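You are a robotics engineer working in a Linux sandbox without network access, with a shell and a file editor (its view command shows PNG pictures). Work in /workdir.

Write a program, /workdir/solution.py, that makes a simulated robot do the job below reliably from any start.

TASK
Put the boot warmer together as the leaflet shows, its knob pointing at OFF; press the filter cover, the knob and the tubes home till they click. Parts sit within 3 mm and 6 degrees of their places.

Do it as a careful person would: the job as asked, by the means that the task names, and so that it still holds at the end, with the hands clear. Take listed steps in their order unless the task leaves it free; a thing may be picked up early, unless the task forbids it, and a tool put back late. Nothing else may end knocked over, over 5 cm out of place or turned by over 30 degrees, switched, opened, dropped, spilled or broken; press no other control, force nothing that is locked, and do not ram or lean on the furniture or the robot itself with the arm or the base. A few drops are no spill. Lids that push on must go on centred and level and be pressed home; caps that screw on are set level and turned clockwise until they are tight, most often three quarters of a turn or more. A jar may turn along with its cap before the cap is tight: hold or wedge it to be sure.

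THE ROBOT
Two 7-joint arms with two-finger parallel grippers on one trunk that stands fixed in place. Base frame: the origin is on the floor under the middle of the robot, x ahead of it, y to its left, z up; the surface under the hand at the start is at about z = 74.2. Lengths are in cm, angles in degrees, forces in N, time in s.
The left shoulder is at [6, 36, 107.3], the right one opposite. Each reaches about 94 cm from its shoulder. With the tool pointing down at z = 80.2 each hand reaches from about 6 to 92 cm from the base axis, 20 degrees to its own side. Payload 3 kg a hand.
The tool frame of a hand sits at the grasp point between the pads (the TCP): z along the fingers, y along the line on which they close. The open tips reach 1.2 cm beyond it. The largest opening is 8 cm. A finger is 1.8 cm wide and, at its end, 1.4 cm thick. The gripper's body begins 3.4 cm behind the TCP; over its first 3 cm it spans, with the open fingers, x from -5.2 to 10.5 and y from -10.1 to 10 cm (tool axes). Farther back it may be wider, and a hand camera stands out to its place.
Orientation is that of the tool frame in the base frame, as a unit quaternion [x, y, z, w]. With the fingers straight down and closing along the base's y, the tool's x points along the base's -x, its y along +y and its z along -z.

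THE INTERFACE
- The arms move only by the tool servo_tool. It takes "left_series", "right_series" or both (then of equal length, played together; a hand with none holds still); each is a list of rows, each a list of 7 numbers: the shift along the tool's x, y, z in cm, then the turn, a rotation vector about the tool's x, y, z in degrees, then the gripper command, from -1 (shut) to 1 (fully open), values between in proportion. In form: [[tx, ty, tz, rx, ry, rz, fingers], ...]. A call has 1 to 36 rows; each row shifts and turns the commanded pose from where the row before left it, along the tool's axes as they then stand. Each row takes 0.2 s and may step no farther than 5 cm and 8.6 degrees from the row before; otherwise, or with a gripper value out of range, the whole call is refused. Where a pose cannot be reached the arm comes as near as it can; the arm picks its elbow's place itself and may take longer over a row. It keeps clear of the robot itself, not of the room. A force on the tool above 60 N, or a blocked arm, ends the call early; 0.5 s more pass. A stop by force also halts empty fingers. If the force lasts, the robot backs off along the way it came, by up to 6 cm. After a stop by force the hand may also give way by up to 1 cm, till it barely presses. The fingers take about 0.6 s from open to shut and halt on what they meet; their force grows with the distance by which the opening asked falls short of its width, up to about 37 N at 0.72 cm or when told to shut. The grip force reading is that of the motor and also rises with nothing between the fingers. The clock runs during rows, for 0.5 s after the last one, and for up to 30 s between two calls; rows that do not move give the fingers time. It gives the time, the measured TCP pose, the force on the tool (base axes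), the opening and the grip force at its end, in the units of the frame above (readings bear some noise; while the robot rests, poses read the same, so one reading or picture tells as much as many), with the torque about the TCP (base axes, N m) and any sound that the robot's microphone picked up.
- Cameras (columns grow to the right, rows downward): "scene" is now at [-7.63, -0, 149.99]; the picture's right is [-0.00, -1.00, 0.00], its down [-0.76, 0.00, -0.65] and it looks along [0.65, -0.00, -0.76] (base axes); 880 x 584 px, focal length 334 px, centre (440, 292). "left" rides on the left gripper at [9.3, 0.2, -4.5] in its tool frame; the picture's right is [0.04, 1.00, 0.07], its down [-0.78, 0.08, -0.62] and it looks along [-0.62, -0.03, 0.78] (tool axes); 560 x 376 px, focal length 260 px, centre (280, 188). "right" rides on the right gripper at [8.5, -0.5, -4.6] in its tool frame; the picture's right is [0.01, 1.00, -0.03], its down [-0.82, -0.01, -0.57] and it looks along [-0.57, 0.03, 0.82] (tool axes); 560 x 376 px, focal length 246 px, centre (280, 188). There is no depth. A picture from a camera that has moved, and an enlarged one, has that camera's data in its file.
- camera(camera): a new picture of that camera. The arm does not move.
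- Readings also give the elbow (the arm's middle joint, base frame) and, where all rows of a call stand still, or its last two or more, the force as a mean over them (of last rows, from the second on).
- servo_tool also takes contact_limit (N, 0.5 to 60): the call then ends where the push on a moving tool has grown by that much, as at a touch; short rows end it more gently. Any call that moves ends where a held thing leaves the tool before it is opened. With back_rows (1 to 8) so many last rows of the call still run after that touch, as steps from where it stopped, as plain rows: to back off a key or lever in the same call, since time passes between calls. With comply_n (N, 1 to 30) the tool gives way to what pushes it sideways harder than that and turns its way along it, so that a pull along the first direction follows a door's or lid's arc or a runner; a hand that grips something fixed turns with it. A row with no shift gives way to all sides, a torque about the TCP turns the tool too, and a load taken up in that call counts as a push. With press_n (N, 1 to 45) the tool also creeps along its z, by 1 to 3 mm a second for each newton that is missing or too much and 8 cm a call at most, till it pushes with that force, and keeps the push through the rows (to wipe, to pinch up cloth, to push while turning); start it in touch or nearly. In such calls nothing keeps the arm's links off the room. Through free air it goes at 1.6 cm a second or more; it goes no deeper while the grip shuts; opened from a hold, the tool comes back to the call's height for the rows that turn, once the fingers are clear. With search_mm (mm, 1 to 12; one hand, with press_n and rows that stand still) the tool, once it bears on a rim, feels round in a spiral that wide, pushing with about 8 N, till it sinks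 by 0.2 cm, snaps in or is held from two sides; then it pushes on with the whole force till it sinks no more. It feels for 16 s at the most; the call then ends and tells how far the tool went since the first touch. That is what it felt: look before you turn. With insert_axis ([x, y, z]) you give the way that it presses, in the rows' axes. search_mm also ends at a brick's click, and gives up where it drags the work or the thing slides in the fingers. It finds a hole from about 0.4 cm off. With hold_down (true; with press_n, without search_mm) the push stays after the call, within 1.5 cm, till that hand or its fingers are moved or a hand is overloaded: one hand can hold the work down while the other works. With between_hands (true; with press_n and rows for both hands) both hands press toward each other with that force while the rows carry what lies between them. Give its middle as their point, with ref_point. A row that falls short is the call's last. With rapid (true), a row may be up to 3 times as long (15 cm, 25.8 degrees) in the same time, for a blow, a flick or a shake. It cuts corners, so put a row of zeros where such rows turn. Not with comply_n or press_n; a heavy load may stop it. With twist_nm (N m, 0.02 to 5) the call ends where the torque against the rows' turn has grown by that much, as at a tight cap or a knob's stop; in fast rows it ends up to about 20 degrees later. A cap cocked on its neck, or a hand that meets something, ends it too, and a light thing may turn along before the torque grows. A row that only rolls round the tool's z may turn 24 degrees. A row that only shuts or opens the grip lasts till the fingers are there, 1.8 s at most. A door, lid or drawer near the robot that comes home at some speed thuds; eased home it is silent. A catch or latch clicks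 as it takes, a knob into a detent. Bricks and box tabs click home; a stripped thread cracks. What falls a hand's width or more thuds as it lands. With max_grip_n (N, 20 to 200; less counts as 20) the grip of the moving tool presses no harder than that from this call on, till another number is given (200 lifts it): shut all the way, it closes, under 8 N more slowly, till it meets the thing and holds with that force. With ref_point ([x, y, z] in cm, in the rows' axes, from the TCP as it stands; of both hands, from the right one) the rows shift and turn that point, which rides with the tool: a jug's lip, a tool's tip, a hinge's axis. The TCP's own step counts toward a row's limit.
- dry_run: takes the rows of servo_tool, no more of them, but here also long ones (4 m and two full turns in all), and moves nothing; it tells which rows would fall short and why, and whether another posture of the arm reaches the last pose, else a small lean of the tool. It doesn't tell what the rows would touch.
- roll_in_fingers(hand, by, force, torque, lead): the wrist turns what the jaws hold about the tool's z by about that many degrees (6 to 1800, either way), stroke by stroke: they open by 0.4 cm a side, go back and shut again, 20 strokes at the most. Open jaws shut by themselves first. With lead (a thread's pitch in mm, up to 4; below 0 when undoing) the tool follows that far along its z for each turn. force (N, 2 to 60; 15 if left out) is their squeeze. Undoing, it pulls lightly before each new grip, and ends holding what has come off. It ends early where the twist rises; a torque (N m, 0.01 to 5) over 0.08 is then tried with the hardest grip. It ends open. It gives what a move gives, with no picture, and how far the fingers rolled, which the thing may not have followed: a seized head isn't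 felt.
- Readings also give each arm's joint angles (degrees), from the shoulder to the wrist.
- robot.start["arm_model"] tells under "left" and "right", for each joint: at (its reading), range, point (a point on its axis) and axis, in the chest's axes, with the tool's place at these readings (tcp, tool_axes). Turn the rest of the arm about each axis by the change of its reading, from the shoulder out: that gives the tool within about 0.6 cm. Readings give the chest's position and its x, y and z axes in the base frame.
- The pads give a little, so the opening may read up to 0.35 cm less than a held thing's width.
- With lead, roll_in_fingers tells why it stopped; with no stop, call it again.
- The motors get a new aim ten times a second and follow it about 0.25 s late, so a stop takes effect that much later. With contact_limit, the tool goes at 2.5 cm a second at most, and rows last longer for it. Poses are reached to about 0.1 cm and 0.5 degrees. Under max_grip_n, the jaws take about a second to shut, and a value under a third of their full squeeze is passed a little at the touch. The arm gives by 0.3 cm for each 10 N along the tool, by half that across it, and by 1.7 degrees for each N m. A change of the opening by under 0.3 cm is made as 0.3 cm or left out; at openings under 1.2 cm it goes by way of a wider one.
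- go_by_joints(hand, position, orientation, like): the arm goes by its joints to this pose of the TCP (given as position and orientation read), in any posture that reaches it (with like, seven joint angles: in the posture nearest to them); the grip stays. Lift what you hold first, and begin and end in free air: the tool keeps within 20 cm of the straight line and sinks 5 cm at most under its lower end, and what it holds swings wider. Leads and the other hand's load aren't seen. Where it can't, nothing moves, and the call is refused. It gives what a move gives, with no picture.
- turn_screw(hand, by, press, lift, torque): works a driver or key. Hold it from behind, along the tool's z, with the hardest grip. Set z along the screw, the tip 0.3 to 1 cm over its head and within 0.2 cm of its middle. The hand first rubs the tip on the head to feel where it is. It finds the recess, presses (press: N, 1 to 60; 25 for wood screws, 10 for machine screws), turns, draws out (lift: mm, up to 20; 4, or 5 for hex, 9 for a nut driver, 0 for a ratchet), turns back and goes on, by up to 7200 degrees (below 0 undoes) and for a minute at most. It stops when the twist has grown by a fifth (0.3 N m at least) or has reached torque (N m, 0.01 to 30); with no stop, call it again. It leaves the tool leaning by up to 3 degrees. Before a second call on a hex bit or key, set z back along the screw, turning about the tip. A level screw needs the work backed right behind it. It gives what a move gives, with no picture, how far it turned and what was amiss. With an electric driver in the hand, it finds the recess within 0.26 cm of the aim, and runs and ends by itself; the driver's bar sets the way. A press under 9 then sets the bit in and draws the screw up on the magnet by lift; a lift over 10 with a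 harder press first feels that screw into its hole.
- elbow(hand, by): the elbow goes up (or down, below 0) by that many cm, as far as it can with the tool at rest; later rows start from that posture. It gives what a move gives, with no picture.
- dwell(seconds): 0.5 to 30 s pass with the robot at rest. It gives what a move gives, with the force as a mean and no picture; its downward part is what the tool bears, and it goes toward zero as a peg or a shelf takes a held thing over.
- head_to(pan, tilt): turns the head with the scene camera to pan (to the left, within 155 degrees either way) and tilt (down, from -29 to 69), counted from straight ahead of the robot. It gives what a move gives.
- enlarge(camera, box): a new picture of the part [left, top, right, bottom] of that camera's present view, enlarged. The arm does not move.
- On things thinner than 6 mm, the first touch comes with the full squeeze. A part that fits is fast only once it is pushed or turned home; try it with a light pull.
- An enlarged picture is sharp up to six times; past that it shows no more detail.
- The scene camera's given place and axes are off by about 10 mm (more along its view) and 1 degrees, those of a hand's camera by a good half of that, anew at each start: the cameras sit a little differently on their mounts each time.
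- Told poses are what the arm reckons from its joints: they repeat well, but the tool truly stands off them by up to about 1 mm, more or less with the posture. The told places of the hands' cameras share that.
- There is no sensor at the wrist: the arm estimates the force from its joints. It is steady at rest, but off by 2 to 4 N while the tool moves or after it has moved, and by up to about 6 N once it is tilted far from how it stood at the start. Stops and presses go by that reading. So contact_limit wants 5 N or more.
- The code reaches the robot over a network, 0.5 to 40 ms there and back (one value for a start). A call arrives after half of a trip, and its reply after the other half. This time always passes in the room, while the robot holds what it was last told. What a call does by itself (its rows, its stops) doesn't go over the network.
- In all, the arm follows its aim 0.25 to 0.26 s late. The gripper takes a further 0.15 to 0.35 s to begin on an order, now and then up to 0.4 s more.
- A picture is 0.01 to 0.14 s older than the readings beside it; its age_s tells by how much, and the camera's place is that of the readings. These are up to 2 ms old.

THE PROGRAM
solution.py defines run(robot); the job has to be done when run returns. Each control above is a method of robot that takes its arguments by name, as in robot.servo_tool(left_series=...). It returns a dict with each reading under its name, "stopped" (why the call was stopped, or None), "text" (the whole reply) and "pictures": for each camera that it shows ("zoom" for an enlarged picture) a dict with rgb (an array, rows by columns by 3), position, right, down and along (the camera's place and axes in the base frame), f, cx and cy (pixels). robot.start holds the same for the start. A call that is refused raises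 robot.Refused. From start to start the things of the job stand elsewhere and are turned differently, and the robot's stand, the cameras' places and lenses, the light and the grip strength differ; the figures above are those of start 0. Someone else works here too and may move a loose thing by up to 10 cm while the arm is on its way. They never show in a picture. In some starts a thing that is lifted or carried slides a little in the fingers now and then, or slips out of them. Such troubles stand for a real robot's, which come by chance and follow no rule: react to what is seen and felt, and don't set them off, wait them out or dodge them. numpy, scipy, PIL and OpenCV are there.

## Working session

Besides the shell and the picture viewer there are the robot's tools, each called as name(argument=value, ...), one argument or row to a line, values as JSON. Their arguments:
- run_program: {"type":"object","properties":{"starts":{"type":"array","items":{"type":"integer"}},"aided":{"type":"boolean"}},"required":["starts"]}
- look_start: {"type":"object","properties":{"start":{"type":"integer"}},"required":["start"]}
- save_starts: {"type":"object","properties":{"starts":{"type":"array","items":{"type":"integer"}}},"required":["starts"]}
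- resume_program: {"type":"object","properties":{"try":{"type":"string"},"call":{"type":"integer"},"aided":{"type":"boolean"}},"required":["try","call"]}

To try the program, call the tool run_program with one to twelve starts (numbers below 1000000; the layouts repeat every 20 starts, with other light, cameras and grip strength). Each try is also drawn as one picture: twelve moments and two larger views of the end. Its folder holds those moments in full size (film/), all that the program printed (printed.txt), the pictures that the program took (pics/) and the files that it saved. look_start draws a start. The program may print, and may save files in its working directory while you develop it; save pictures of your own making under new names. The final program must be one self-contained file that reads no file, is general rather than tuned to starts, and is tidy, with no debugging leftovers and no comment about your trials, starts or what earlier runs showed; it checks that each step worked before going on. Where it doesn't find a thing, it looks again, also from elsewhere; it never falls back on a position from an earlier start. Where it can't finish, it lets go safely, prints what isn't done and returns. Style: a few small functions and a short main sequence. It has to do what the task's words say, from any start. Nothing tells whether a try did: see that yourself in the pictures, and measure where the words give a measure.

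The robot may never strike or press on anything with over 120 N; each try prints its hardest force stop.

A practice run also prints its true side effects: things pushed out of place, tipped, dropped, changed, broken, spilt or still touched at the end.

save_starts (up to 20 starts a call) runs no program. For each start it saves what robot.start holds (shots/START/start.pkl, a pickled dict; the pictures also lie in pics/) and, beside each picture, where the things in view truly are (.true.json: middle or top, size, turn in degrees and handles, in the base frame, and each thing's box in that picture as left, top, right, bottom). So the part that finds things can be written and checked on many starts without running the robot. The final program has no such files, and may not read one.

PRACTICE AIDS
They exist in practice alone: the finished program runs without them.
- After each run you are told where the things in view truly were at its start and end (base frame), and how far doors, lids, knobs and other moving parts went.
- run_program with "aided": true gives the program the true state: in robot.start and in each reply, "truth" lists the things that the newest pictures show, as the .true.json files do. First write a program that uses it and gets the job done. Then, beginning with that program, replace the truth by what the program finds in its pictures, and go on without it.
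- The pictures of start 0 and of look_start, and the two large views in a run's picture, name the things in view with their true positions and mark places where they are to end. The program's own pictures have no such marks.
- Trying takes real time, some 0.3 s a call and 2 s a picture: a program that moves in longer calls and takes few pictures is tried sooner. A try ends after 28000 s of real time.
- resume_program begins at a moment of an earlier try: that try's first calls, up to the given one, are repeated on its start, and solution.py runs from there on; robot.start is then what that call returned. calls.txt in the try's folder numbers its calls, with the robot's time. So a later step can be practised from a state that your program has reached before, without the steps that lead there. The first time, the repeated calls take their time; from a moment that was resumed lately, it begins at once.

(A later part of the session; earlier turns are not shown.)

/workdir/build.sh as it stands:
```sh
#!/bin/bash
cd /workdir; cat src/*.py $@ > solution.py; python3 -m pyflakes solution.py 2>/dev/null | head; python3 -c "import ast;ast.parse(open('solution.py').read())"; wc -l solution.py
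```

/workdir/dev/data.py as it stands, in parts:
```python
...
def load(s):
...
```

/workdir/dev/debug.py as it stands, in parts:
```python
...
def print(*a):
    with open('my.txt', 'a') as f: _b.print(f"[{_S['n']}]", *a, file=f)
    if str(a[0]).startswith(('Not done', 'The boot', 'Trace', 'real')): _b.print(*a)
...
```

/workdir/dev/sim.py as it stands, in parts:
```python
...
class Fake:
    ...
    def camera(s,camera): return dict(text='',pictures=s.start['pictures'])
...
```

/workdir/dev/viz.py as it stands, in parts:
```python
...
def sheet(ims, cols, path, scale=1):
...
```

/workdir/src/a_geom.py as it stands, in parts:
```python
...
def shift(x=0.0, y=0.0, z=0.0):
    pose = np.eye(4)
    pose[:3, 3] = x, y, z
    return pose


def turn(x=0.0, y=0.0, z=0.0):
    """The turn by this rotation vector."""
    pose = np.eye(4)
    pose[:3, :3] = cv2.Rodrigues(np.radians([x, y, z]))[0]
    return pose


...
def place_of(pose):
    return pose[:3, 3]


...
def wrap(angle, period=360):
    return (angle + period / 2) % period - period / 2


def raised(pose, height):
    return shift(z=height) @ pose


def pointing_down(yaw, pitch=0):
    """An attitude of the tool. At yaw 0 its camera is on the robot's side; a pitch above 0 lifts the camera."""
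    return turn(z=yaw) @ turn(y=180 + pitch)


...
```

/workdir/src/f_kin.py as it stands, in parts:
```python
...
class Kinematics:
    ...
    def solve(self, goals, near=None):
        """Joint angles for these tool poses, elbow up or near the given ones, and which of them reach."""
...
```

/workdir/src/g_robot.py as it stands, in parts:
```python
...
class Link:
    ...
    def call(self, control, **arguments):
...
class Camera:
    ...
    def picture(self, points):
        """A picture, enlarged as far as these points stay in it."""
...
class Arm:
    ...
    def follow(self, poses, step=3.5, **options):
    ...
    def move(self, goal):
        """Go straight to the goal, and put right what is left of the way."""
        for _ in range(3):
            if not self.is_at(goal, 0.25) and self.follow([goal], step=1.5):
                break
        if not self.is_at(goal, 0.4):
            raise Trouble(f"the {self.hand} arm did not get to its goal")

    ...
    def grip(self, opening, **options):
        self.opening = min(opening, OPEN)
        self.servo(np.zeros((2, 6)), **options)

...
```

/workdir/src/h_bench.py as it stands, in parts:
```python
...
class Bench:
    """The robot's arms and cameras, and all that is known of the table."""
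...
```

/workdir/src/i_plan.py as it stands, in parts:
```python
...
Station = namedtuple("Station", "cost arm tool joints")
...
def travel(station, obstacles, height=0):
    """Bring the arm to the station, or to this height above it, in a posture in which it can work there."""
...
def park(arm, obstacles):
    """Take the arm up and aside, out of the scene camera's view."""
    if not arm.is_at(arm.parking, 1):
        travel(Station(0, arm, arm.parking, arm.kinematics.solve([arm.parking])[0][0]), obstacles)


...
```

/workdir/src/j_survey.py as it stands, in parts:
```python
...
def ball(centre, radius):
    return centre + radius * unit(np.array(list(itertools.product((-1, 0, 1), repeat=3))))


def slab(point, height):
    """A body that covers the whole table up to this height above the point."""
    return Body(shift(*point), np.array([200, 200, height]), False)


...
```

run_program(
  starts=[9,10,11,16],
  aided=true,
)

```text
start 9: the program ran to its end; ended at 477 s after 149 calls; force stops 0; side effects: warmer filter is still touched; picture: runs/015_start9/film.png
truly, at the start (base frame, cm): boot warmer base middle [57.1, -9.2, 77.5], turned 6.0 degrees; felt filter middle [48.0, 14.3, 74.8], turned 111.0 degrees; drip cup middle [59.9, 5.6, 74.7], turned 51.0 degrees; nozzle middle [70.5, 18.4, 77.4], turned -91.0 degrees; drip cup middle [38.1, -10.5, 74.7], turned -94.0 degrees; nozzle middle [38.0, -19.8, 77.4], turned 52.0 degrees; filter cover middle [46.1, 3.0, 75.0], turned 43.0 degrees; timer knob middle [60.6, -34.1, 74.8], turned -140.0 degrees; air tube middle [49.5, 22.7, 75.6], turned 177.0 degrees; air tube middle [44.7, -27.9, 75.6], turned -1.0 degrees; worn sole brush middle [59.0, 31.3, 76.0], turned -92.0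 degrees; thumb nut middle [61.4, 47.8, 77.4], turned -105.0 degrees; boot scraper middle [51.9, 50.3, 78.7], turned -105.0 degrees; new sole brush middle [51.9, 50.3, 76.8], turned -105.0 degrees; leaflet middle [84.8, 50.9, 88.1], turned -91.0 degrees; thumb nut middle [42.3, 52.8, 77.4], turned -105.0 degrees
truly, at the end (base frame, cm): boot warmer base middle [57.1, -9.2, 77.5], turned 6.0 degrees; felt filter middle [36.5, 52.1, 113.5], turned 113.0 degrees; drip cup middle [59.9, 5.6, 74.7], turned 51.0 degrees; nozzle middle [70.5, 18.4, 77.4], turned -91.0 degrees; drip cup middle [38.1, -10.5, 74.7], turned -94.0 degrees; nozzle middle [38.0, -19.8, 77.4], turned 52.0 degrees; filter cover middle [46.1, 3.0, 75.0], turned 43.0 degrees; timer knob middle [60.6, -34.1, 74.8], turned -140.0 degrees; air tube middle [49.5, 22.7, 75.6], turned 177.0 degrees; air tube middle [44.7, -27.9, 75.6], turned -1.0 degrees; thumb nut middle [42.3, 52.8, 77.4], turned -105.0 degrees; boot scraper middle [51.9, 50.3, 78.7], turned -105.0 degrees; new sole brush middle [51.9, 50.3, 76.8], turned -105.0 degrees; thumb nut middle [61.4, 47.8, 77.4], turned -105.0 degrees
truly, parts that move: light switch rocker turns from -7 (shut) to 7 (open) degrees: 7 at the start, 7 to 7 on the way, 7 at the end
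Not done: a felt is not fitted; a cover is not fitted; a knob is not fitted; a tube is not fitted; a tube is not fitted; a cup is not fitted; a cup is not fitted; a nozzle is not fitted; a nozzle is not fitted.
real 366 s, cpu 65

start 10: the program ran to its end; ended at 455 s after 154 calls; force stops 0; side effects: warmer filter is still touched; picture: runs/015_start10/film.png
truly, at the start (base frame, cm): boot warmer base middle [58.7, 2.0, 78.9], turned -81.0 degrees; felt filter middle [43.7, 14.3, 75.9], turned -158.0 degrees; drip cup middle [62.9, -24.3, 75.8], turned -117.0 degrees; nozzle middle [65.1, 21.7, 78.8], turned 94.0 degrees; drip cup middle [38.1, -23.0, 75.8], turned 81.0 degrees; nozzle middle [41.9, 4.7, 78.8], turned 89.0 degrees; filter cover middle [53.7, 20.5, 76.2], turned -73.0 degrees; timer knob middle [49.2, -18.0, 75.9], turned -71.0 degrees; air tube middle [48.8, 31.5, 76.9], turned -83.0 degrees; air tube middle [62.5, -17.0, 82.9], turned 38.0 degrees; worn sole brush middle [60.0, 41.3, 77.0], turned -102.0 degrees; leaflet middle [86.0, -2.7, 88.3], turned -84.0 degrees; boot scraper middle [63.1, 58.3, 79.7], turned -93.0 degrees; new sole brush middle [63.1, 58.3, 77.8], turned -93.0 degrees; thumb nut middle [53.5, 58.9, 78.3], turned -93.0 degrees; thumb nut middle [72.7, 57.8, 78.3], turned -93.0 degrees
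truly, at the end (base frame, cm): boot warmer base middle [58.7, 2.0, 78.9], turned -81.0 degrees; felt filter middle [36.4, -52.3, 112.9], turned 69.0 degrees; drip cup middle [62.9, -24.3, 75.8], turned -117.0 degrees; nozzle middle [65.1, 21.7, 78.8], turned 94.0 degrees; drip cup middle [38.1, -23.0, 75.8], turned 81.0 degrees; nozzle middle [74.6, 28.2, 78.8], turned 179.0 degrees; filter cover middle [53.7, 20.5, 76.2], turned -73.0 degrees; timer knob middle [49.2, -18.0, 75.9], turned -71.0 degrees; air tube middle [48.8, 31.5, 76.9], turned -83.0 degrees; air tube middle [62.5, -17.0, 82.9], turned 38.0 degrees; thumb nut middle [53.5, 58.9, 78.3], turned -93.0 degrees; boot scraper middle [63.1, 58.3, 79.7], turned -93.0 degrees
Not done: a felt is not fitted; a cover is not fitted; a knob is not fitted; a tube is not fitted; a tube is not fitted; a cup is not fitted; a cup is not fitted; a nozzle is not fitted; a nozzle is not fitted.
real 301 s, cpu 54

start 11: the program ran to its end; ended at 418 s after 149 calls; force stops 0; side effects: none; picture: runs/015_start11/film.png
truly, at the start (base frame, cm): boot warmer base middle [66.8, 5.0, 77.9], turned -165.0 degrees; felt filter middle [59.4, -25.4, 75.3], turned -159.0 degrees; drip cup middle [55.4, 18.6, 75.2], turned -115.0 degrees; nozzle middle [46.9, 13.9, 77.8], turned 34.0 degrees; drip cup middle [75.8, -11.0, 75.2], turned 9.0 degrees; nozzle middle [67.9, -29.9, 77.8], turned -135.0 degrees; filter cover middle [58.8, -8.7, 75.5], turned -9.0 degrees; timer knob middle [58.0, -33.4, 75.3], turned -2.0 degrees; air tube middle [72.8, 21.2, 76.1], turned 61.0 degrees; air tube middle [79.1, -26.4, 76.1], turned -174.0 degrees; worn sole brush middle [56.2, 30.1, 76.5], turned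 -76.0 degrees; boot scraper middle [52.6, 50.1, 79.1], turned -87.0 degrees; thumb nut middle [43.1, 49.5, 77.8], turned -87.0 degrees; new sole brush middle [52.6, 50.1, 77.2], turned -87.0 degrees; thumb nut middle [62.0, 50.6, 77.8], turned -87.0 degrees
truly, at the end (base frame, cm): boot warmer base middle [71.5, 2.9, 77.9], turned -164.0 degrees; felt filter middle [55.5, -20.6, 75.3], turned 178.0 degrees; drip cup middle [55.4, 18.6, 75.2], turned -115.0 degrees; nozzle middle [46.9, 13.9, 77.8], turned 34.0 degrees; drip cup middle [75.8, -11.0, 75.2], turned 9.0 degrees; nozzle middle [67.9, -29.9, 77.8], turned -135.0 degrees; filter cover middle [58.8, -8.7, 75.5], turned -9.0 degrees; timer knob middle [58.0, -33.4, 75.3], turned -2.0 degrees; air tube middle [72.8, 21.2, 76.1], turned 61.0 degrees; air tube middle [79.1, -26.4, 76.1], turned -174.0 degrees; thumb nut middle [43.1, 49.5, 77.8], turned -87.0 degrees; boot scraper middle [52.6, 50.1, 79.1], turned -87.0 degrees; new sole brush middle [52.6, 50.1, 77.2], turned -87.0 degrees; thumb nut middle [62.0, 50.6, 77.8], turned -87.0 degrees
Not done: a felt is not fitted; a cover is not fitted; a knob is not fitted; a tube is not fitted; a tube is not fitted; a cup is not fitted; a cup is not fitted; a nozzle is not fitted; a nozzle is not fitted.
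real 284 s, cpu 64

start 16: the program ran to its end; ended at 836 s after 317 calls; force stops 0; side effects: none; picture: runs/015_start16/film.png
truly, at the start (base frame, cm): boot warmer base middle [60.6, -19.8, 77.0], turned -95.0 degrees; felt filter middle [43.3, 21.7, 74.4], turned -154.0 degrees; drip cup middle [38.9, -14.8, 74.3], turned 150.0 degrees; nozzle middle [64.1, 12.1, 76.9], turned 156.0 degrees; drip cup middle [45.2, -20.7, 74.3], turned -19.0 degrees; nozzle middle [45.4, -13.3, 76.9], turned 133.0 degrees; filter cover middle [47.3, -31.2, 74.6], turned 97.0 degrees; timer knob middle [43.6, 9.0, 74.4], turned -99.0 degrees; air tube middle [53.3, -1.7, 75.2], turned 84.0 degrees; air tube middle [65.4, -40.0, 75.2], turned 36.0 degrees; worn sole brush middle [55.6, 30.0, 75.6], turned -96.0 degrees
truly, at the end (base frame, cm): boot warmer base middle [60.3, -20.0, 77.0], turned -94.0 degrees; felt filter middle [57.1, -15.6, 79.3], turned 86.0 degrees; drip cup middle [64.1, -14.4, 81.3], turned -128.0 degrees; nozzle middle [64.1, -14.5, 94.5], turned 166.0 degrees; drip cup middle [63.2, -26.1, 81.3], turned 100.0 degrees; nozzle middle [63.3, -26.1, 94.5], turned 56.0 degrees; filter cover middle [57.0, -15.6, 79.5], turned 86.0 degrees; timer knob middle [56.2, -24.5, 79.3], turned -95.0 degrees; air tube middle [64.1, -14.5, 85.5], turned -95.0 degrees; air tube middle [63.2, -26.1, 85.5], turned -110.0 degrees; thumb nut middle [52.1, 48.5, 76.9], turned -101.0 degrees; boot scraper middle [61.6, 46.6, 78.3], turned -101.0 degrees
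The boot warmer is put together.
real 601 s, cpu 54
```

```bash
cd /workdir; for d in runs/015*; do echo == $d; grep -E "Setback|look_round|calib|!" $d/my.txt | grep -v "heard: snap" | cut -c1-200 | head -30; done
```

```text
== runs/015_start10
[34] calibrate None scale 1.219 [58.59  2.1  78.73] err [-0.11  0.1  -0.17] tilt 0.0/0 yaw 0.3 [(1.225, [75.0, 82.8])] table 74.83
[35] look_round missing [] bad [] clutter 5
[43] calibrate 80.47 scale 1.220 [58.6   2.09 78.88] err [-0.1   0.09 -0.02] tilt 0.0/0 yaw 0.3 [(1.225, [75.0, 82.8])] table 74.98
[44] look_round missing [] bad [] clutter 6
[45] look_round missing [] bad [] clutter 5
[54] Setback: the felt cannot be made out in the fingers.
[62] look_round missing [] bad [] clutter 4
[70] Setback: the felt cannot be made out in the fingers.
[76] look_round missing [] bad [] clutter 4
[84] Setback: the felt cannot be made out in the fingers.
[90] look_round missing [] bad [] clutter 5
[98] Setback: the felt cannot be made out in the fingers.
[104] look_round missing [] bad [] clutter 5
[113] Setback: the felt cannot be made out in the fingers.
[121] look_round missing [] bad [] clutter 6
[135] look_round missing [] bad [] clutter 4
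[142] ! servo_tool r {} stopped in row 3 (right hand): the held thing left the tool [] pos [43.38, 9.48, 79.51] F [0.4, -1.7, -1.8] w 5.41
[142] Setback: the felt slipped out of the fingers.
[145] look_round missing ['felt'] bad [] clutter 6
[154] look_round missing [] bad ['felt err [ 23.29  41.73 -36.  ] tilt 90.0/165 yaw -59.8'] clutter 5
== runs/015_start11
[34] calibrate None scale 1.086 [66.82  4.97 77.97] err [ 0.02 -0.03  0.07] tilt 0.0/0 yaw -0.5 [(1.094, [74.4, 81.4])] table 74.50
[35] look_round missing [] bad [] clutter 17
[44] calibrate 79.36999999999999 scale 1.086 [66.82  4.98 77.96] err [ 0.02 -0.02  0.06] tilt 0.0/0 yaw -0.4 [(1.094, [74.4, 81.4])] table 74.48
[46] look_round missing [] bad [] clutter 15
[47] look_round missing [] bad [] clutter 10
[67] Setback: the felt does not sit right.
[71] look_round missing ['felt'] bad [] clutter 13
[78] look_round missing ['felt'] bad [] clutter 14
[84] look_round missing ['felt'] bad [] clutter 14
[90] look_round missing ['felt'] bad [] clutter 13
[97] look_round missing [] bad [] clutter 15
[107] Setback: the felt cannot be made out in the fingers.
[115] look_round missing [] bad [] clutter 13
[124] Setback: the felt cannot be made out in the fingers.
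[132] look_round missing [] bad [] clutter 11
[142] Setback: the felt cannot be made out in the fingers.
[149] look_round missing [] bad [] clutter 11
== runs/015_start16
[32] calibrate None scale 1.088 [ 60.62 -19.88  76.99] err [ 0.02 -0.08 -0.01] tilt 0.0/0 yaw 0.2 [(1.087, [73.5, 80.5])] table 73.51
[33] look_round missing [] bad [] clutter 5
[40] calibrate 78.46 scale 1.087 [ 60.61 -19.87  77.05] err [ 0.01 -0.07  0.05] tilt 0.0/0 yaw 0.2 [(1.087, [73.5, 80.5])] table 73.57
[41] look_round missing [] bad [] clutter 5
[42] look_round missing [] bad [] clutter 5
[53] Setback: the felt cannot be made out in the fingers.
[61] look_round missing [] bad [] clutter 5
[70] Setback: the felt cannot be made out in the fingers.
[77] look_round missing [] bad [] clutter 4
[87] Setback: the felt cannot be made out in the fingers.
[95] look_round missing [] bad [] clutter 5
[193] Setback: the base is not where it was seen.
[207] Setback: the base is not where it was seen.
[221] Setback: the base is not where it was seen.
== runs/015_start9
[33] calibrate None scale 1.134 [57.07 -9.26 77.29] err [-0.03 -0.06 -0.21] tilt 0.0/0 yaw 0.0 [(1.141, [73.9, 81.2])] table 73.66
[34] look_round missing [] bad [] clutter 8
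[40] calibrate 79.07 scale 1.135 [57.07 -9.24 77.59] err [-0.03 -0.04  0.09] tilt 0.0/0 yaw 0.0 [(1.141, [73.9, 81.2])] table 73.96
[41] look_round missing [] bad [] clutter 8
[42] look_round missing [] bad [] clutter 8
[52] Setback: the felt cannot be made out in the fingers.
[60] look_round missing [] bad [] clutter 8
[69] Setback: the felt cannot be made out in the fingers.
[77] look_round missing [] bad [] clutter 8
[86] Setback: the felt cannot be made out in the fingers.
[94] look_round missing ['felt'] bad [] clutter 8
[98] look_round missing ['felt'] bad [] clutter 8
[103] look_round missing [] bad [] clutter 8
[110] ! servo_tool l {} stopped in row 4 (left hand): the held thing left the tool [] pos [53.01, -11.71, 85.86] F [-1.9, -1.6, -2.2] w 5.04
[110] Setback: the felt slipped out of the fingers.
[113] look_round missing ['felt'] bad [] clutter 8
[131] look_round missing ['felt'] bad [] clutter 8
[149] look_round missing ['felt'] bad [] clutter 9
```

```bash
cd /workdir; for s in 9 10 11; do echo == $s; grep -E "PICK|hold|close|inspect|lowered| seat" runs/015_start$s/my.txt | cut -c1-150 | sed -n '1,9p;13,16p'; done; cd dev; python3 lg.py 015_start9:52,69 015_start10:54,70 015_start11:56,67 015_start16:53,193,207
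```

```text
== 9
[42] PICK felt right cost 2.5 lean 0 [47.8  14.13 74.84] to seat
[46]  close s0.85 moved [0.27 0.01 0.  ] err [ 0.07 -0.17  0.04] tilt 0.0/0 yaw 0.5
[52]  hold s0.32 w 3.41 slid [0. 0. 0.] [0. 0. 0.] err [-0.2  -0.02 -0.81] tilt 0.2/2 yaw 0.5
[60] PICK felt right cost 2.5 lean 0 [48.01 14.24 74.86] to seat
[63]  close s0.80 moved [-0.2  -0.11  0.  ] err [ 0.11 -0.17  0.06] tilt 0.2/0 yaw -0.6
[69]  hold s0.26 w 3.41 slid [0. 0. 0.] [0. 0. 0.] err [-0.25  0.01 -0.87] tilt 0.3/3 yaw -0.0
[77] PICK felt right cost 2.5 lean 0 [47.88 14.06 74.85] to seat
[80]  close s0.80 moved [-0.13  0.04  0.  ] err [ 0.05 -0.1   0.05] tilt 0.1/0 yaw 0.6
[86]  hold s0.00 w 3.3 slid [0. 0. 0.] [0. 0. 0.] err [-0.   -1.36  4.7 ] tilt 0.2/162 yaw 15.0
== 10
[45] PICK felt right cost 2.7 lean 0 [43.64 14.4  75.93] to seat
[48]  close s0.72 moved [-0.02 -0.11  0.  ] err [-0.08 -0.01  0.03] tilt 0.0/0 yaw -0.8
[54]  hold s0.00 w 5.41 slid [0. 0. 0.] [0. 0. 0.] err [10.82 -7.98 10.84] tilt 0.2/0 yaw 80.4
[62] PICK felt left cost 3.0 lean 0 [42.77 14.3  75.93] to seat
[64]  close s0.81 moved [0.05 0.05 0.  ] err [0.01 0.14 0.03] tilt 0.0/0 yaw 0.5
[70]  hold s0.26 w 5.29 slid [0. 0. 0.] [0. 0. 0.] err [ 0.04 -0.25 -1.71] tilt 0.0/10 yaw -0.3
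[76] PICK felt left cost 3.1 lean 0 [42.88 14.24 75.93] to seat
[78]  close s0.78 moved [-0.01  0.02  0.  ] err [-0.13  0.17  0.03] tilt 0.1/0 yaw 0.1
[84]  hold s0.00 w 5.49 slid [0. 0. 0.] [0. 0. 0.] err [11.47 -7.77 10.84] tilt 0.3/0 yaw 81.4
[104] PICK felt right cost 2.9 lean 15 [43.77 14.91 75.93] to seat
[107]  close s0.82 moved [ 0.   -0.02  0.  ] err [-0.03  0.09  0.03] tilt 0.0/0 yaw 0.1
[113]  hold s0.00 w 5.41 slid [0. 0. 0.] [0. 0. 0.] err [10.5  -3.41 10.73] tilt 0.6/180 yaw 21.2
[121] PICK nozzle left cost 0.3 lean 0 [41.91  4.84 78.8 ] AWAY
== 11
[47] PICK felt left cost 3.6 lean 15 [ 59.19 -25.48  75.33] to seat
[51]  close s0.79 moved [0.21 0.02 0.  ] err [ 0.01 -0.06  0.03] tilt 0.0/0 yaw -0.4
[57]  hold s0.46 w 4.79 slid [ 0.2  -0.05 -0.46] [ 0.03  7.19 -0.05] err [-0.19  0.28 -0.09] tilt 7.1/0 yaw 0.5
[57]  seat s0.82 (array([ 0.05, -0.05,  0.06]), array([-0.01,  0.04, -0.11]))
[59]  hold s0.45 w 4.79 slid [ 1.03  0.03 -0.49] [-0.17 -2.58  0.17] err [-0.39  1.35 -0.  ] tilt 2.3/7 yaw -0.2
[59]  seat s0.82 (array([ 0.08, -0.  ,  0.06]), array([-0.03,  0.05, -0.1 ]))
[61]  hold s0.51 w 4.79 slid [ 0.03 -0.03 -0.01] [ 0.   -0.01 -0.02] err [-0.51  1.32  0.07] tilt 0.3/5 yaw 0.4
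[61]  seat s0.80 (array([ 0.04, -0.05,  0.08]), array([ 0.01, -0.02, -0.05]))
[63]  lowered [0.   0.02 0.43]
[101]  close s0.66 moved [ 0.08 -0.61  0.42] err [ 0.15 -0.19 -0.07] tilt 0.1/26 yaw -0.0
[107]  hold s0.32 w 4.79 slid [0. 0. 0.] [0. 0. 0.] err [ 0.16 -0.58 -0.69] tilt 0.0/25 yaw 1.5
[115] PICK felt left cost 2.7 lean 0 [ 55.3  -20.74  75.33] to seat
[118]  close s0.80 moved [0.18 0.01 0.  ] err [-0.02 -0.04  0.03] tilt 0.0/0 yaw 0.2
```

View /tmp/v.png

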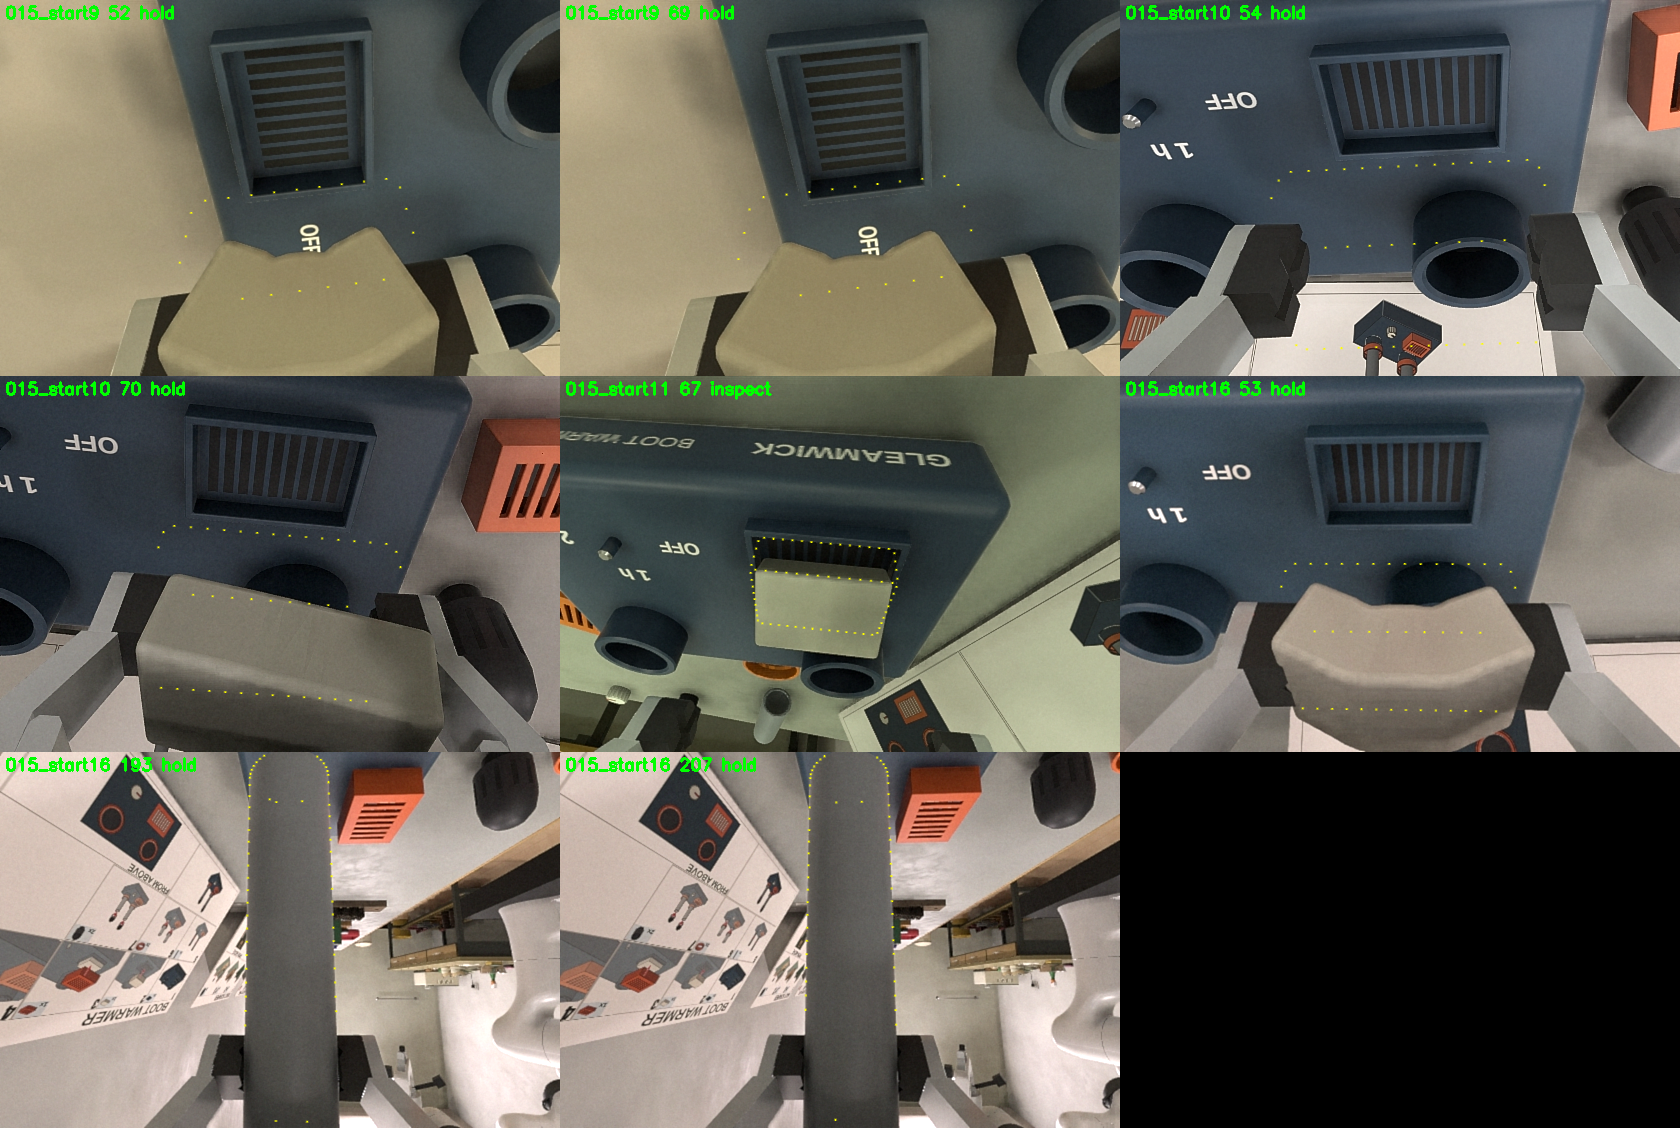

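```bash
cd /workdir && cat > dev/e8.py <<'E'


def run(robot):
    import pickle
    np.set_printoptions(precision=1, suppress=True, linewidth=200)
    b = Bench(robot); L, R = b.arms; pics = []; f = open('my.txt', 'w')
    obs = [slab(np.array([60, 0, 74]), 17)]
    def go(arm, goal): travel(Station(0, arm, goal, arm.kinematics.solve([goal])[0][0]), obs)
    park(L, obs); park(R, obs)
    T = b.link.call('camera', camera='scene')['truth']; t = [t for t in T if t['name'] == 'felt filter'][0]
    S = sum([t for t in T if 'base' in t['name']][0]['size'][:2]) / 32; z = t['foot_top_z'][0]; W = 3.14 * S
    print(t, S, W, file=f)
    arm = L if t['centre'][1] > 0 else R
    def look():
        pic = arm.camera.picture(ball(place_of(arm.pose), 3.5)); return pic, [u for u in b.link.readings['truth'] if u['name'] == 'felt filter'][0]
    arm.opening = W + 1.6; first = True
    for sq, h in itertools.product((0.0, 0.1, 0.2, 9), (1.4, 1.75, 2.1)):
        g = shift(*t['centre'][:2], z + h) @ pointing_down(wrap(t['yaw'], 180))
        if first: go(arm, raised(g, 8)); first = False
        arm.move(raised(g, 2.5)); arm.move(g); arm.grip(max(W - sq, 0), max_grip_n=20); w0 = arm.width
        st = arm.follow([raised(g, 3)]); pic, u = look(); w1 = arm.width; rel = (u['centre'] - place_of(arm.pose) + [0, 0, h - .775 * S]) @ turn(z=t['yaw'])[:3, :3]; gf = b.link.readings[arm.hand + '_gripper_force']
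        arm.move(raised(g, 0.4)); arm.grip(W + 0.7); arm.move(raised(g, 2.5)); arm.grip(W + 1.6); _, t2 = look()
        print(sq, h, 'w', w0, w1, gf, 'rel', rel, u['tilt'], (st or '')[-60:], 'after', np.subtract(t2['centre'], t['centre']) @ turn(z=t['yaw'])[:3, :3], t2['yaw'] - t['yaw'], t2['tilt'], file=f, flush=True)
        pics.append(pic['rgb']); t = t2
    pickle.dump(pics, open('log.pkl', 'wb'))
E
./build.sh dev/e8.py
```

```text
1734 solution.py
```

run_program(
  starts=[12,16],
  aided=true,
)

```text
start 12: the program crashed; ended at 19 s after 11 calls; force stops 1, the hardest at 79 N; side effects: the hand isn't clear of warmer filter; picture: runs/016_start12/film.png
truly, at the start (base frame, cm): boot warmer base middle [65.4, 14.9, 77.5], turned -95.0 degrees; felt filter middle [46.0, 35.6, 74.9], turned -101.0 degrees; drip cup middle [63.4, -13.2, 74.8], turned 150.0 degrees; nozzle middle [55.9, 34.9, 77.5], turned -94.0 degrees; drip cup middle [50.6, -9.4, 74.8], turned -80.0 degrees; nozzle middle [63.9, -2.2, 77.5], turned -18.0 degrees; filter cover middle [81.8, -7.7, 75.1], turned 157.0 degrees; timer knob middle [72.0, 33.6, 74.9], turned -173.0 degrees; air tube middle [71.9, 39.6, 75.7], turned -82.0 degrees; air tube middle [83.3, 4.7, 75.7], turned 169.0 degrees; worn sole brush middle [63.4, 50.4, 76.1], turned -87.0 degrees
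truly, at the end (base frame, cm): boot warmer base middle [65.4, 14.9, 77.5], turned -95.0 degrees; felt filter middle [46.9, 35.6, 75.0], turned -79.0 degrees; drip cup middle [63.4, -13.2, 74.8], turned 150.0 degrees; nozzle middle [54.9, 35.8, 76.7], turned -103.0 degrees; drip cup middle [50.6, -9.4, 74.8], turned -80.0 degrees; nozzle middle [63.9, -2.2, 77.5], turned -18.0 degrees; filter cover middle [81.8, -7.7, 75.1], turned 157.0 degrees; timer knob middle [72.0, 33.6, 74.9], turned -173.0 degrees; air tube middle [71.9, 39.6, 75.7], turned -82.0 degrees; air tube middle [83.3, 4.7, 75.7], turned 169.0 degrees; worn sole brush middle [63.4, 50.4, 76.1], turned -87.0 degrees; thumb nut middle [46.5, 64.2, 77.4], turned -85.0 degrees; new sole brush middle [56.1, 65.1, 76.9], turned -85.0 degrees; boot scraper middle [56.1, 65.1, 78.7], turned -85.0 degrees; thumb nut middle [65.6, 66.0, 77.4], turned -85.0 degrees
Traceback (most recent call last):
  File "solution.py", line 1729, in run
    arm.move(raised(g, 2.5)); arm.move(g); arm.grip(max(W - sq, 0), max_grip_n=20); w0 = arm.width
                              ~~~~~~~~^^^
  File "solution.py", line 819, in move
    raise Trouble(f"the {self.hand} arm did not get to its goal")
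<run_path>.Trouble: the left arm did not get to its goal

start 16: the program crashed; ended at 21 s after 13 calls; force stops 1, the hardest at 60 N; side effects: the hand isn't clear of warmer filter; picture: runs/016_start16/film.png
truly, at the start (base frame, cm): boot warmer base middle [60.6, -19.8, 77.0], turned -95.0 degrees; felt filter middle [43.3, 21.7, 74.4], turned -154.0 degrees; drip cup middle [38.9, -14.8, 74.3], turned 150.0 degrees; nozzle middle [64.1, 12.1, 76.9], turned 156.0 degrees; drip cup middle [45.2, -20.7, 74.3], turned -19.0 degrees; nozzle middle [45.4, -13.3, 76.9], turned 133.0 degrees; filter cover middle [47.3, -31.2, 74.6], turned 97.0 degrees; timer knob middle [43.6, 9.0, 74.4], turned -99.0 degrees; air tube middle [53.3, -1.7, 75.2], turned 84.0 degrees; air tube middle [65.4, -40.0, 75.2], turned 36.0 degrees; worn sole brush middle [55.6, 30.0, 75.6], turned -96.0 degrees
truly, at the end (base frame, cm): boot warmer base middle [60.6, -19.8, 77.0], turned -95.0 degrees; felt filter middle [43.3, 21.7, 74.4], turned -156.0 degrees; drip cup middle [38.9, -14.8, 74.3], turned 150.0 degrees; nozzle middle [64.1, 12.1, 76.9], turned 156.0 degrees; drip cup middle [45.2, -20.7, 74.3], turned -19.0 degrees; nozzle middle [45.4, -13.3, 76.9], turned 133.0 degrees; filter cover middle [47.3, -31.2, 74.6], turned 97.0 degrees; timer knob middle [43.6, 9.0, 74.4], turned -99.0 degrees; air tube middle [53.3, -1.7, 75.2], turned 84.0 degrees; air tube middle [65.4, -40.0, 75.2], turned 36.0 degrees; worn sole brush middle [55.6, 30.0, 75.6], turned -96.0 degrees; thumb nut middle [52.1, 48.5, 76.9], turned -101.0 degrees; new sole brush middle [61.6, 46.6, 76.4], turned -101.0 degrees; boot scraper middle [61.6, 46.6, 78.3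], turned -101.0 degrees; thumb nut middle [71.1, 44.7, 76.9], turned -101.0 degrees
Traceback (most recent call last):
  File "solution.py", line 1731, in run
    arm.move(raised(g, 0.4)); arm.grip(W + 0.7); arm.move(raised(g, 2.5)); arm.grip(W + 1.6); _, t2 = look()
    ~~~~~~~~^^^^^^^^^^^^^^^^
  File "solution.py", line 819, in move
    raise Trouble(f"the {self.hand} arm did not get to its goal")
<run_path>.Trouble: the left arm did not get to its goal
```

```bash
cd /workdir; cat runs/016*/my.txt; cd dev; python3 -c "
from data import *
sheet(sum([pickle.load(open(f,'rb')) for f in sorted(glob.glob('/workdir/runs/016*/log.pkl'))],[]),6,'/tmp/v.png',.5)"
```

```text
{'name': 'felt filter', 'centre': [46.0, 35.6, 74.9], 'size': [5.1, 3.4, 1.7], 'yaw': -101.0, 'tilt': 0, 'foot_top_z': [74.0, 75.7]} 1.0875 3.4147499999999997
{'name': 'felt filter', 'centre': [43.3, 21.7, 74.4], 'size': [5.1, 3.4, 1.7], 'yaw': -154.0, 'tilt': 0, 'foot_top_z': [73.5, 75.2]} 1.0875 3.4147499999999997Traceback (most recent call last):
  File "<string>", line 3, in <module>
    sheet(sum([pickle.load(open(f,'rb')) for f in sorted(glob.glob('/workdir/runs/016*/log.pkl'))],[]),6,'/tmp/v.png',.5)
    ~~~~~^^^^^^^^^^^^^^^^^^^^^^^^^^^^^^^^^^^^^^^^^^^^^^^^^^^^^^^^^^^^^^^^^^^^^^^^^^^^^^^^^^^^^^^^^^^^^^^^^^^^^^^^^^^^^^^^
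  File "/workdir/dev/viz.py", line 22, in sheet
    H = max(i.shape[0] for i in ims); W = max(i.shape[1] for i in ims)
ValueError: max() iterable argument is empty
```

View /tmp/v.png

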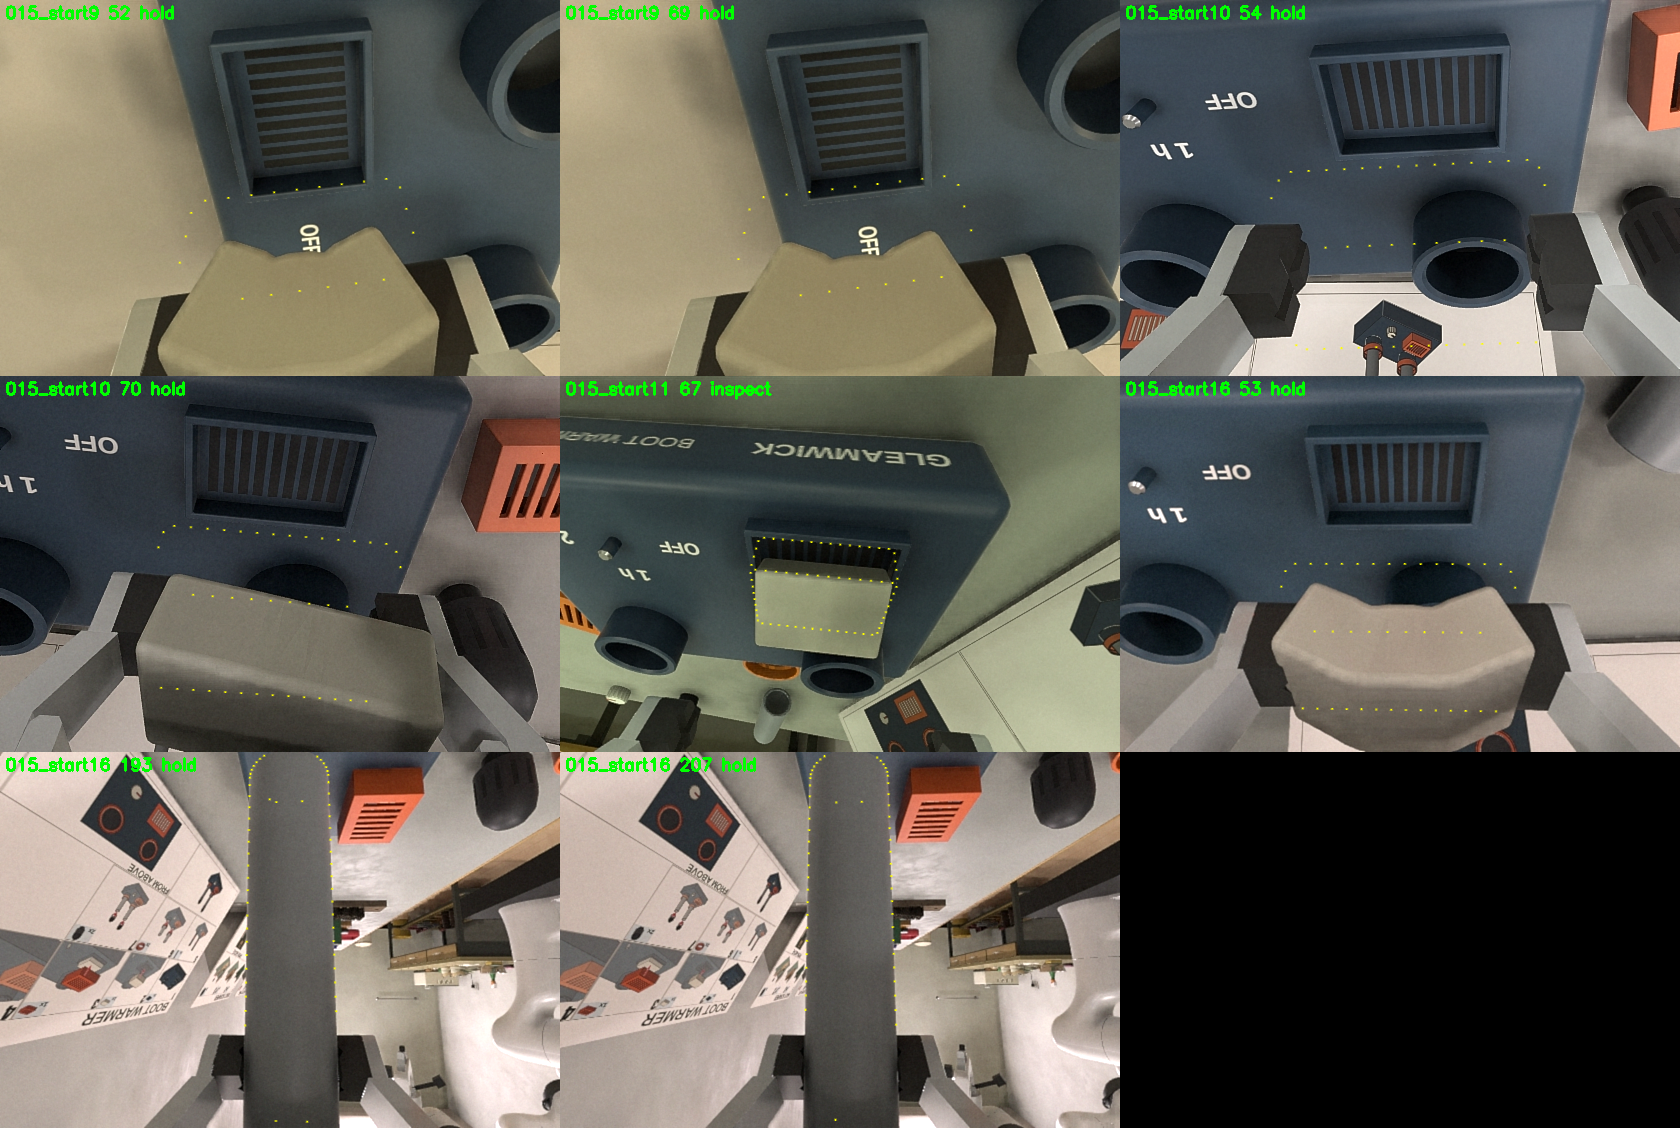

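```bash
cd /workdir && sed -i 's/arm.move(raised(g, 0.4));/arm.feel(raised(g, 0.4));/; s/arm.move(g); arm.grip(max/arm.feel(g); arm.grip(max/; s/(0.0, 0.1, 0.2, 9), (1.4, 1.75, 2.1)/(9, 0.2, 0.1, 0.0), (1.4, 1.8, 2.2)/' dev/e8.py && ./build.sh dev/e8.py
```

```text
1734 solution.py
```

run_program(
  starts=[16,21],
  aided=true,
)

```text
start 16: the program ran to its end; ended at 152 s after 127 calls; force stops 0; side effects: none; picture: runs/017_start16/film.png
truly, at the start (base frame, cm): boot warmer base middle [60.6, -19.8, 77.0], turned -95.0 degrees; felt filter middle [43.3, 21.7, 74.4], turned -154.0 degrees; drip cup middle [38.9, -14.8, 74.3], turned 150.0 degrees; nozzle middle [64.1, 12.1, 76.9], turned 156.0 degrees; drip cup middle [45.2, -20.7, 74.3], turned -19.0 degrees; nozzle middle [45.4, -13.3, 76.9], turned 133.0 degrees; filter cover middle [47.3, -31.2, 74.6], turned 97.0 degrees; timer knob middle [43.6, 9.0, 74.4], turned -99.0 degrees; air tube middle [53.3, -1.7, 75.2], turned 84.0 degrees; air tube middle [65.4, -40.0, 75.2], turned 36.0 degrees; worn sole brush middle [55.6, 30.0, 75.6], turned -96.0 degrees
truly, at the end (base frame, cm): boot warmer base middle [60.6, -19.8, 77.0], turned -95.0 degrees; felt filter middle [43.9, 21.2, 74.4], turned -154.0 degrees; drip cup middle [38.9, -14.8, 74.3], turned 150.0 degrees; nozzle middle [64.1, 12.1, 76.9], turned 156.0 degrees; drip cup middle [45.2, -20.7, 74.3], turned -19.0 degrees; nozzle middle [45.4, -13.3, 76.9], turned 133.0 degrees; filter cover middle [47.3, -31.2, 74.6], turned 97.0 degrees; timer knob middle [43.6, 9.0, 74.4], turned -99.0 degrees; air tube middle [53.3, -1.7, 75.2], turned 84.0 degrees; air tube middle [65.4, -40.0, 75.2], turned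 36.0 degrees; worn sole brush middle [55.6, 30.0, 75.6], turned -96.0 degrees; thumb nut middle [52.1, 48.5, 76.9], turned -101.0 degrees; boot scraper middle [61.6, 46.6, 78.3], turned -101.0 degrees; new sole brush middle [61.6, 46.6, 76.4], turned -101.0 degrees; thumb nut middle [71.1, 44.7, 76.9], turned -101.0 degrees

start 21: the program ran to its end; ended at 158 s after 127 calls; force stops 0; side effects: none; picture: runs/017_start21/film.png
truly, at the start (base frame, cm): boot warmer base middle [56.8, -14.4, 77.2], turned -7.0 degrees; felt filter middle [46.9, -28.8, 74.5], turned 38.0 degrees; drip cup middle [38.2, -9.3, 74.4], turned 163.0 degrees; nozzle middle [67.1, 4.5, 77.1], turned 177.0 degrees; drip cup middle [51.5, 18.0, 74.4], turned -166.0 degrees; nozzle middle [30.8, -32.6, 77.1], turned -36.0 degrees; filter cover middle [57.9, -28.3, 74.7], turned -148.0 degrees; timer knob middle [32.1, -11.8, 74.5], turned 118.0 degrees; air tube middle [47.5, 6.4, 75.4], turned -24.0 degrees; air tube middle [39.8, -38.0, 75.4], turned 84.0 degrees; worn sole brush middle [54.7, 27.4, 75.7], turned -106.0 degrees; thumb nut middle [63.4, 41.2, 77.0], turned -112.0 degrees; leaflet middle [80.9, -16.2, 87.6], turned -94.0 degrees; boot scraper middle [54.6, 44.7, 78.3], turned -112.0 degrees; leaflet middle [82.9, 46.7, 87.6], turned -94.0 degrees; new sole brush middle [54.6, 44.7, 76.4], turned -112.0 degrees
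truly, at the end (base frame, cm): boot warmer base middle [56.8, -14.4, 77.2], turned -7.0 degrees; felt filter middle [45.0, -27.4, 74.5], turned 36.0 degrees; drip cup middle [38.2, -9.3, 74.4], turned 163.0 degrees; nozzle middle [67.1, 4.5, 77.1], turned 177.0 degrees; drip cup middle [51.5, 18.0, 74.4], turned -166.0 degrees; nozzle middle [30.8, -32.6, 77.1], turned -36.0 degrees; filter cover middle [57.9, -28.3, 74.7], turned -148.0 degrees; timer knob middle [32.1, -11.8, 74.5], turned 118.0 degrees; air tube middle [47.5, 6.4, 75.4], turned -24.0 degrees; air tube middle [39.8, -38.0, 75.4], turned 84.0 degrees; leaflet middle [80.9, -16.2, 87.6], turned -94.0 degrees; thumb nut middle [45.7, 48.2, 77.0], turned -112.0 degrees; boot scraper middle [54.6, 44.7, 78.3], turned -112.0 degrees; new sole brush middle [54.6, 44.7, 76.4], turned -112.0 degrees
```

```bash
cd /workdir; cat runs/017*/my.txt; cd dev; python3 -c "
from data import *
sheet(sum([pickle.load(open(f,'rb')) for f in sorted(glob.glob('/workdir/runs/017*/log.pkl'))],[]),6,'/tmp/v.png',.5)"
```

```text
{'name': 'felt filter', 'centre': [43.3, 21.7, 74.4], 'size': [5.1, 3.4, 1.7], 'yaw': -154.0, 'tilt': 0, 'foot_top_z': [73.5, 75.2]} 1.0875 3.4147499999999997
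9 1.4 w 3.12 3.12 17.3 rel [-0.1  0.   0.4] 2  after [-0.1  0.   0. ] 0.0 0
9 1.8 w 3.14 3.14 17.0 rel [0.  0.  0.4] 1  after [0.  0.1 0. ] 0.0 0
9 2.2 w 3.12 3.12 17.4 rel [-0.1  0.   0.6] 2  after [-0.1 -0.   0. ] 0.0 0
0.2 1.4 w 3.23 3.23 0.1 rel [ 0.  -0.   0.5] 2  after [-0.   0.1  0. ] 0.0 0
0.2 1.8 w 3.19 3.19 0.4 rel [0.  0.  0.3] 0  after [-0.1  0.   0. ] 0.0 0
0.2 2.2 w 3.19 3.19 0.2 rel [0.  0.1 0.4] 0  after [-0.   0.1  0. ] 0.0 0
0.1 1.4 w 3.3 3.3 0.4 rel [-0.   0.1  0.3] 0  after [-0.   0.1  0. ] 0.0 0
0.1 1.8 w 3.35 3.35 0.4 rel [-0.   0.1  0.2] 1  after [-0.1  0.   0. ] 0.0 0
0.1 2.2 w 3.35 3.35 0.6 rel [ 0.  -0.   0.3] 0  after [0. 0. 0.] 0.0 0
0.0 1.4 w 3.36 3.36 0.2 rel [ 0.  -0.   0.2] 1  after [0. 0. 0.] 0.0 0
0.0 1.8 w 3.36 3.36 0.1 rel [0.  0.  0.2] 2  after [0.1 0.  0. ] 0.0 0
0.0 2.2 w 3.44 3.43 0.6 rel [ 0.1 -0.   0.2] 0  after [0.  0.1 0. ] 0.0 0
{'name': 'felt filter', 'centre': [46.9, -28.8, 74.5], 'size': [5.3, 3.5, 1.7], 'yaw': 38.0, 'tilt': 0, 'foot_top_z': [73.6, 75.4]} 1.121875 3.5226875
9 1.4 w 2.46 1.63 13.1 rel [-0.2  0.5  2.2] 51 ng left the tool; the commanded pose is now the measured one after [0. 1. 0.] 6.0 0
9 1.8 w 3.23 3.23 18.8 rel [-0.  -0.   0.5] 2  after [-0.1 -0.1  0. ] -1.0 0
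9 2.2 w 3.2 3.2 16.8 rel [-0.1  0.   0.6] 1  after [ 0.1 -0.1  0. ] 0.0 0
0.2 1.4 w 3.49 3.2 0.6 rel [-0.1  0.2  0.5] 33 ng left the tool; the commanded pose is now the measured one after [0.  0.9 0. ] 0.0 0
0.2 1.8 w 3.52 3.3 0.2 rel [-0.   0.2  0.3] 21 ng left the tool; the commanded pose is now the measured one after [-0.4  1.2  0. ] -7.0 0
0.2 2.2 w 3.36 3.36 0.4 rel [ 0.  -0.1  0.7] 1  after [-0.1 -0.1  0. ] 0.0 0
0.1 1.4 w 3.39 3.39 0.5 rel [-0.  -0.   0.7] 4  after [-0.1 -0.   0. ] 1.0 0
0.1 1.8 w 3.58 3.58 0.0 rel [-0.1  0.1 -3. ] 0  after [-0.1 -0.5  0. ] 0.0 0
0.1 2.2 w 3.3 3.3 0.5 rel [-0.  -0.   0.8] 4  after [ 0.2 -0.   0. ] 0.0 0
0.0 1.4 w 3.52 3.52 0.2 rel [-0.1  0.   0.1] 1  after [0. 0. 0.] 0.0 0
0.0 1.8 w 3.62 3.62 0.0 rel [-0.1  0.  -3. ] 0  after [-0.1  0.1  0. ] -1.0 0
0.0 2.2 w 3.62 3.62 0.1 rel [ 0.1 -0.  -3. ] 0  after [0. 0. 0.] 0.0 0
```

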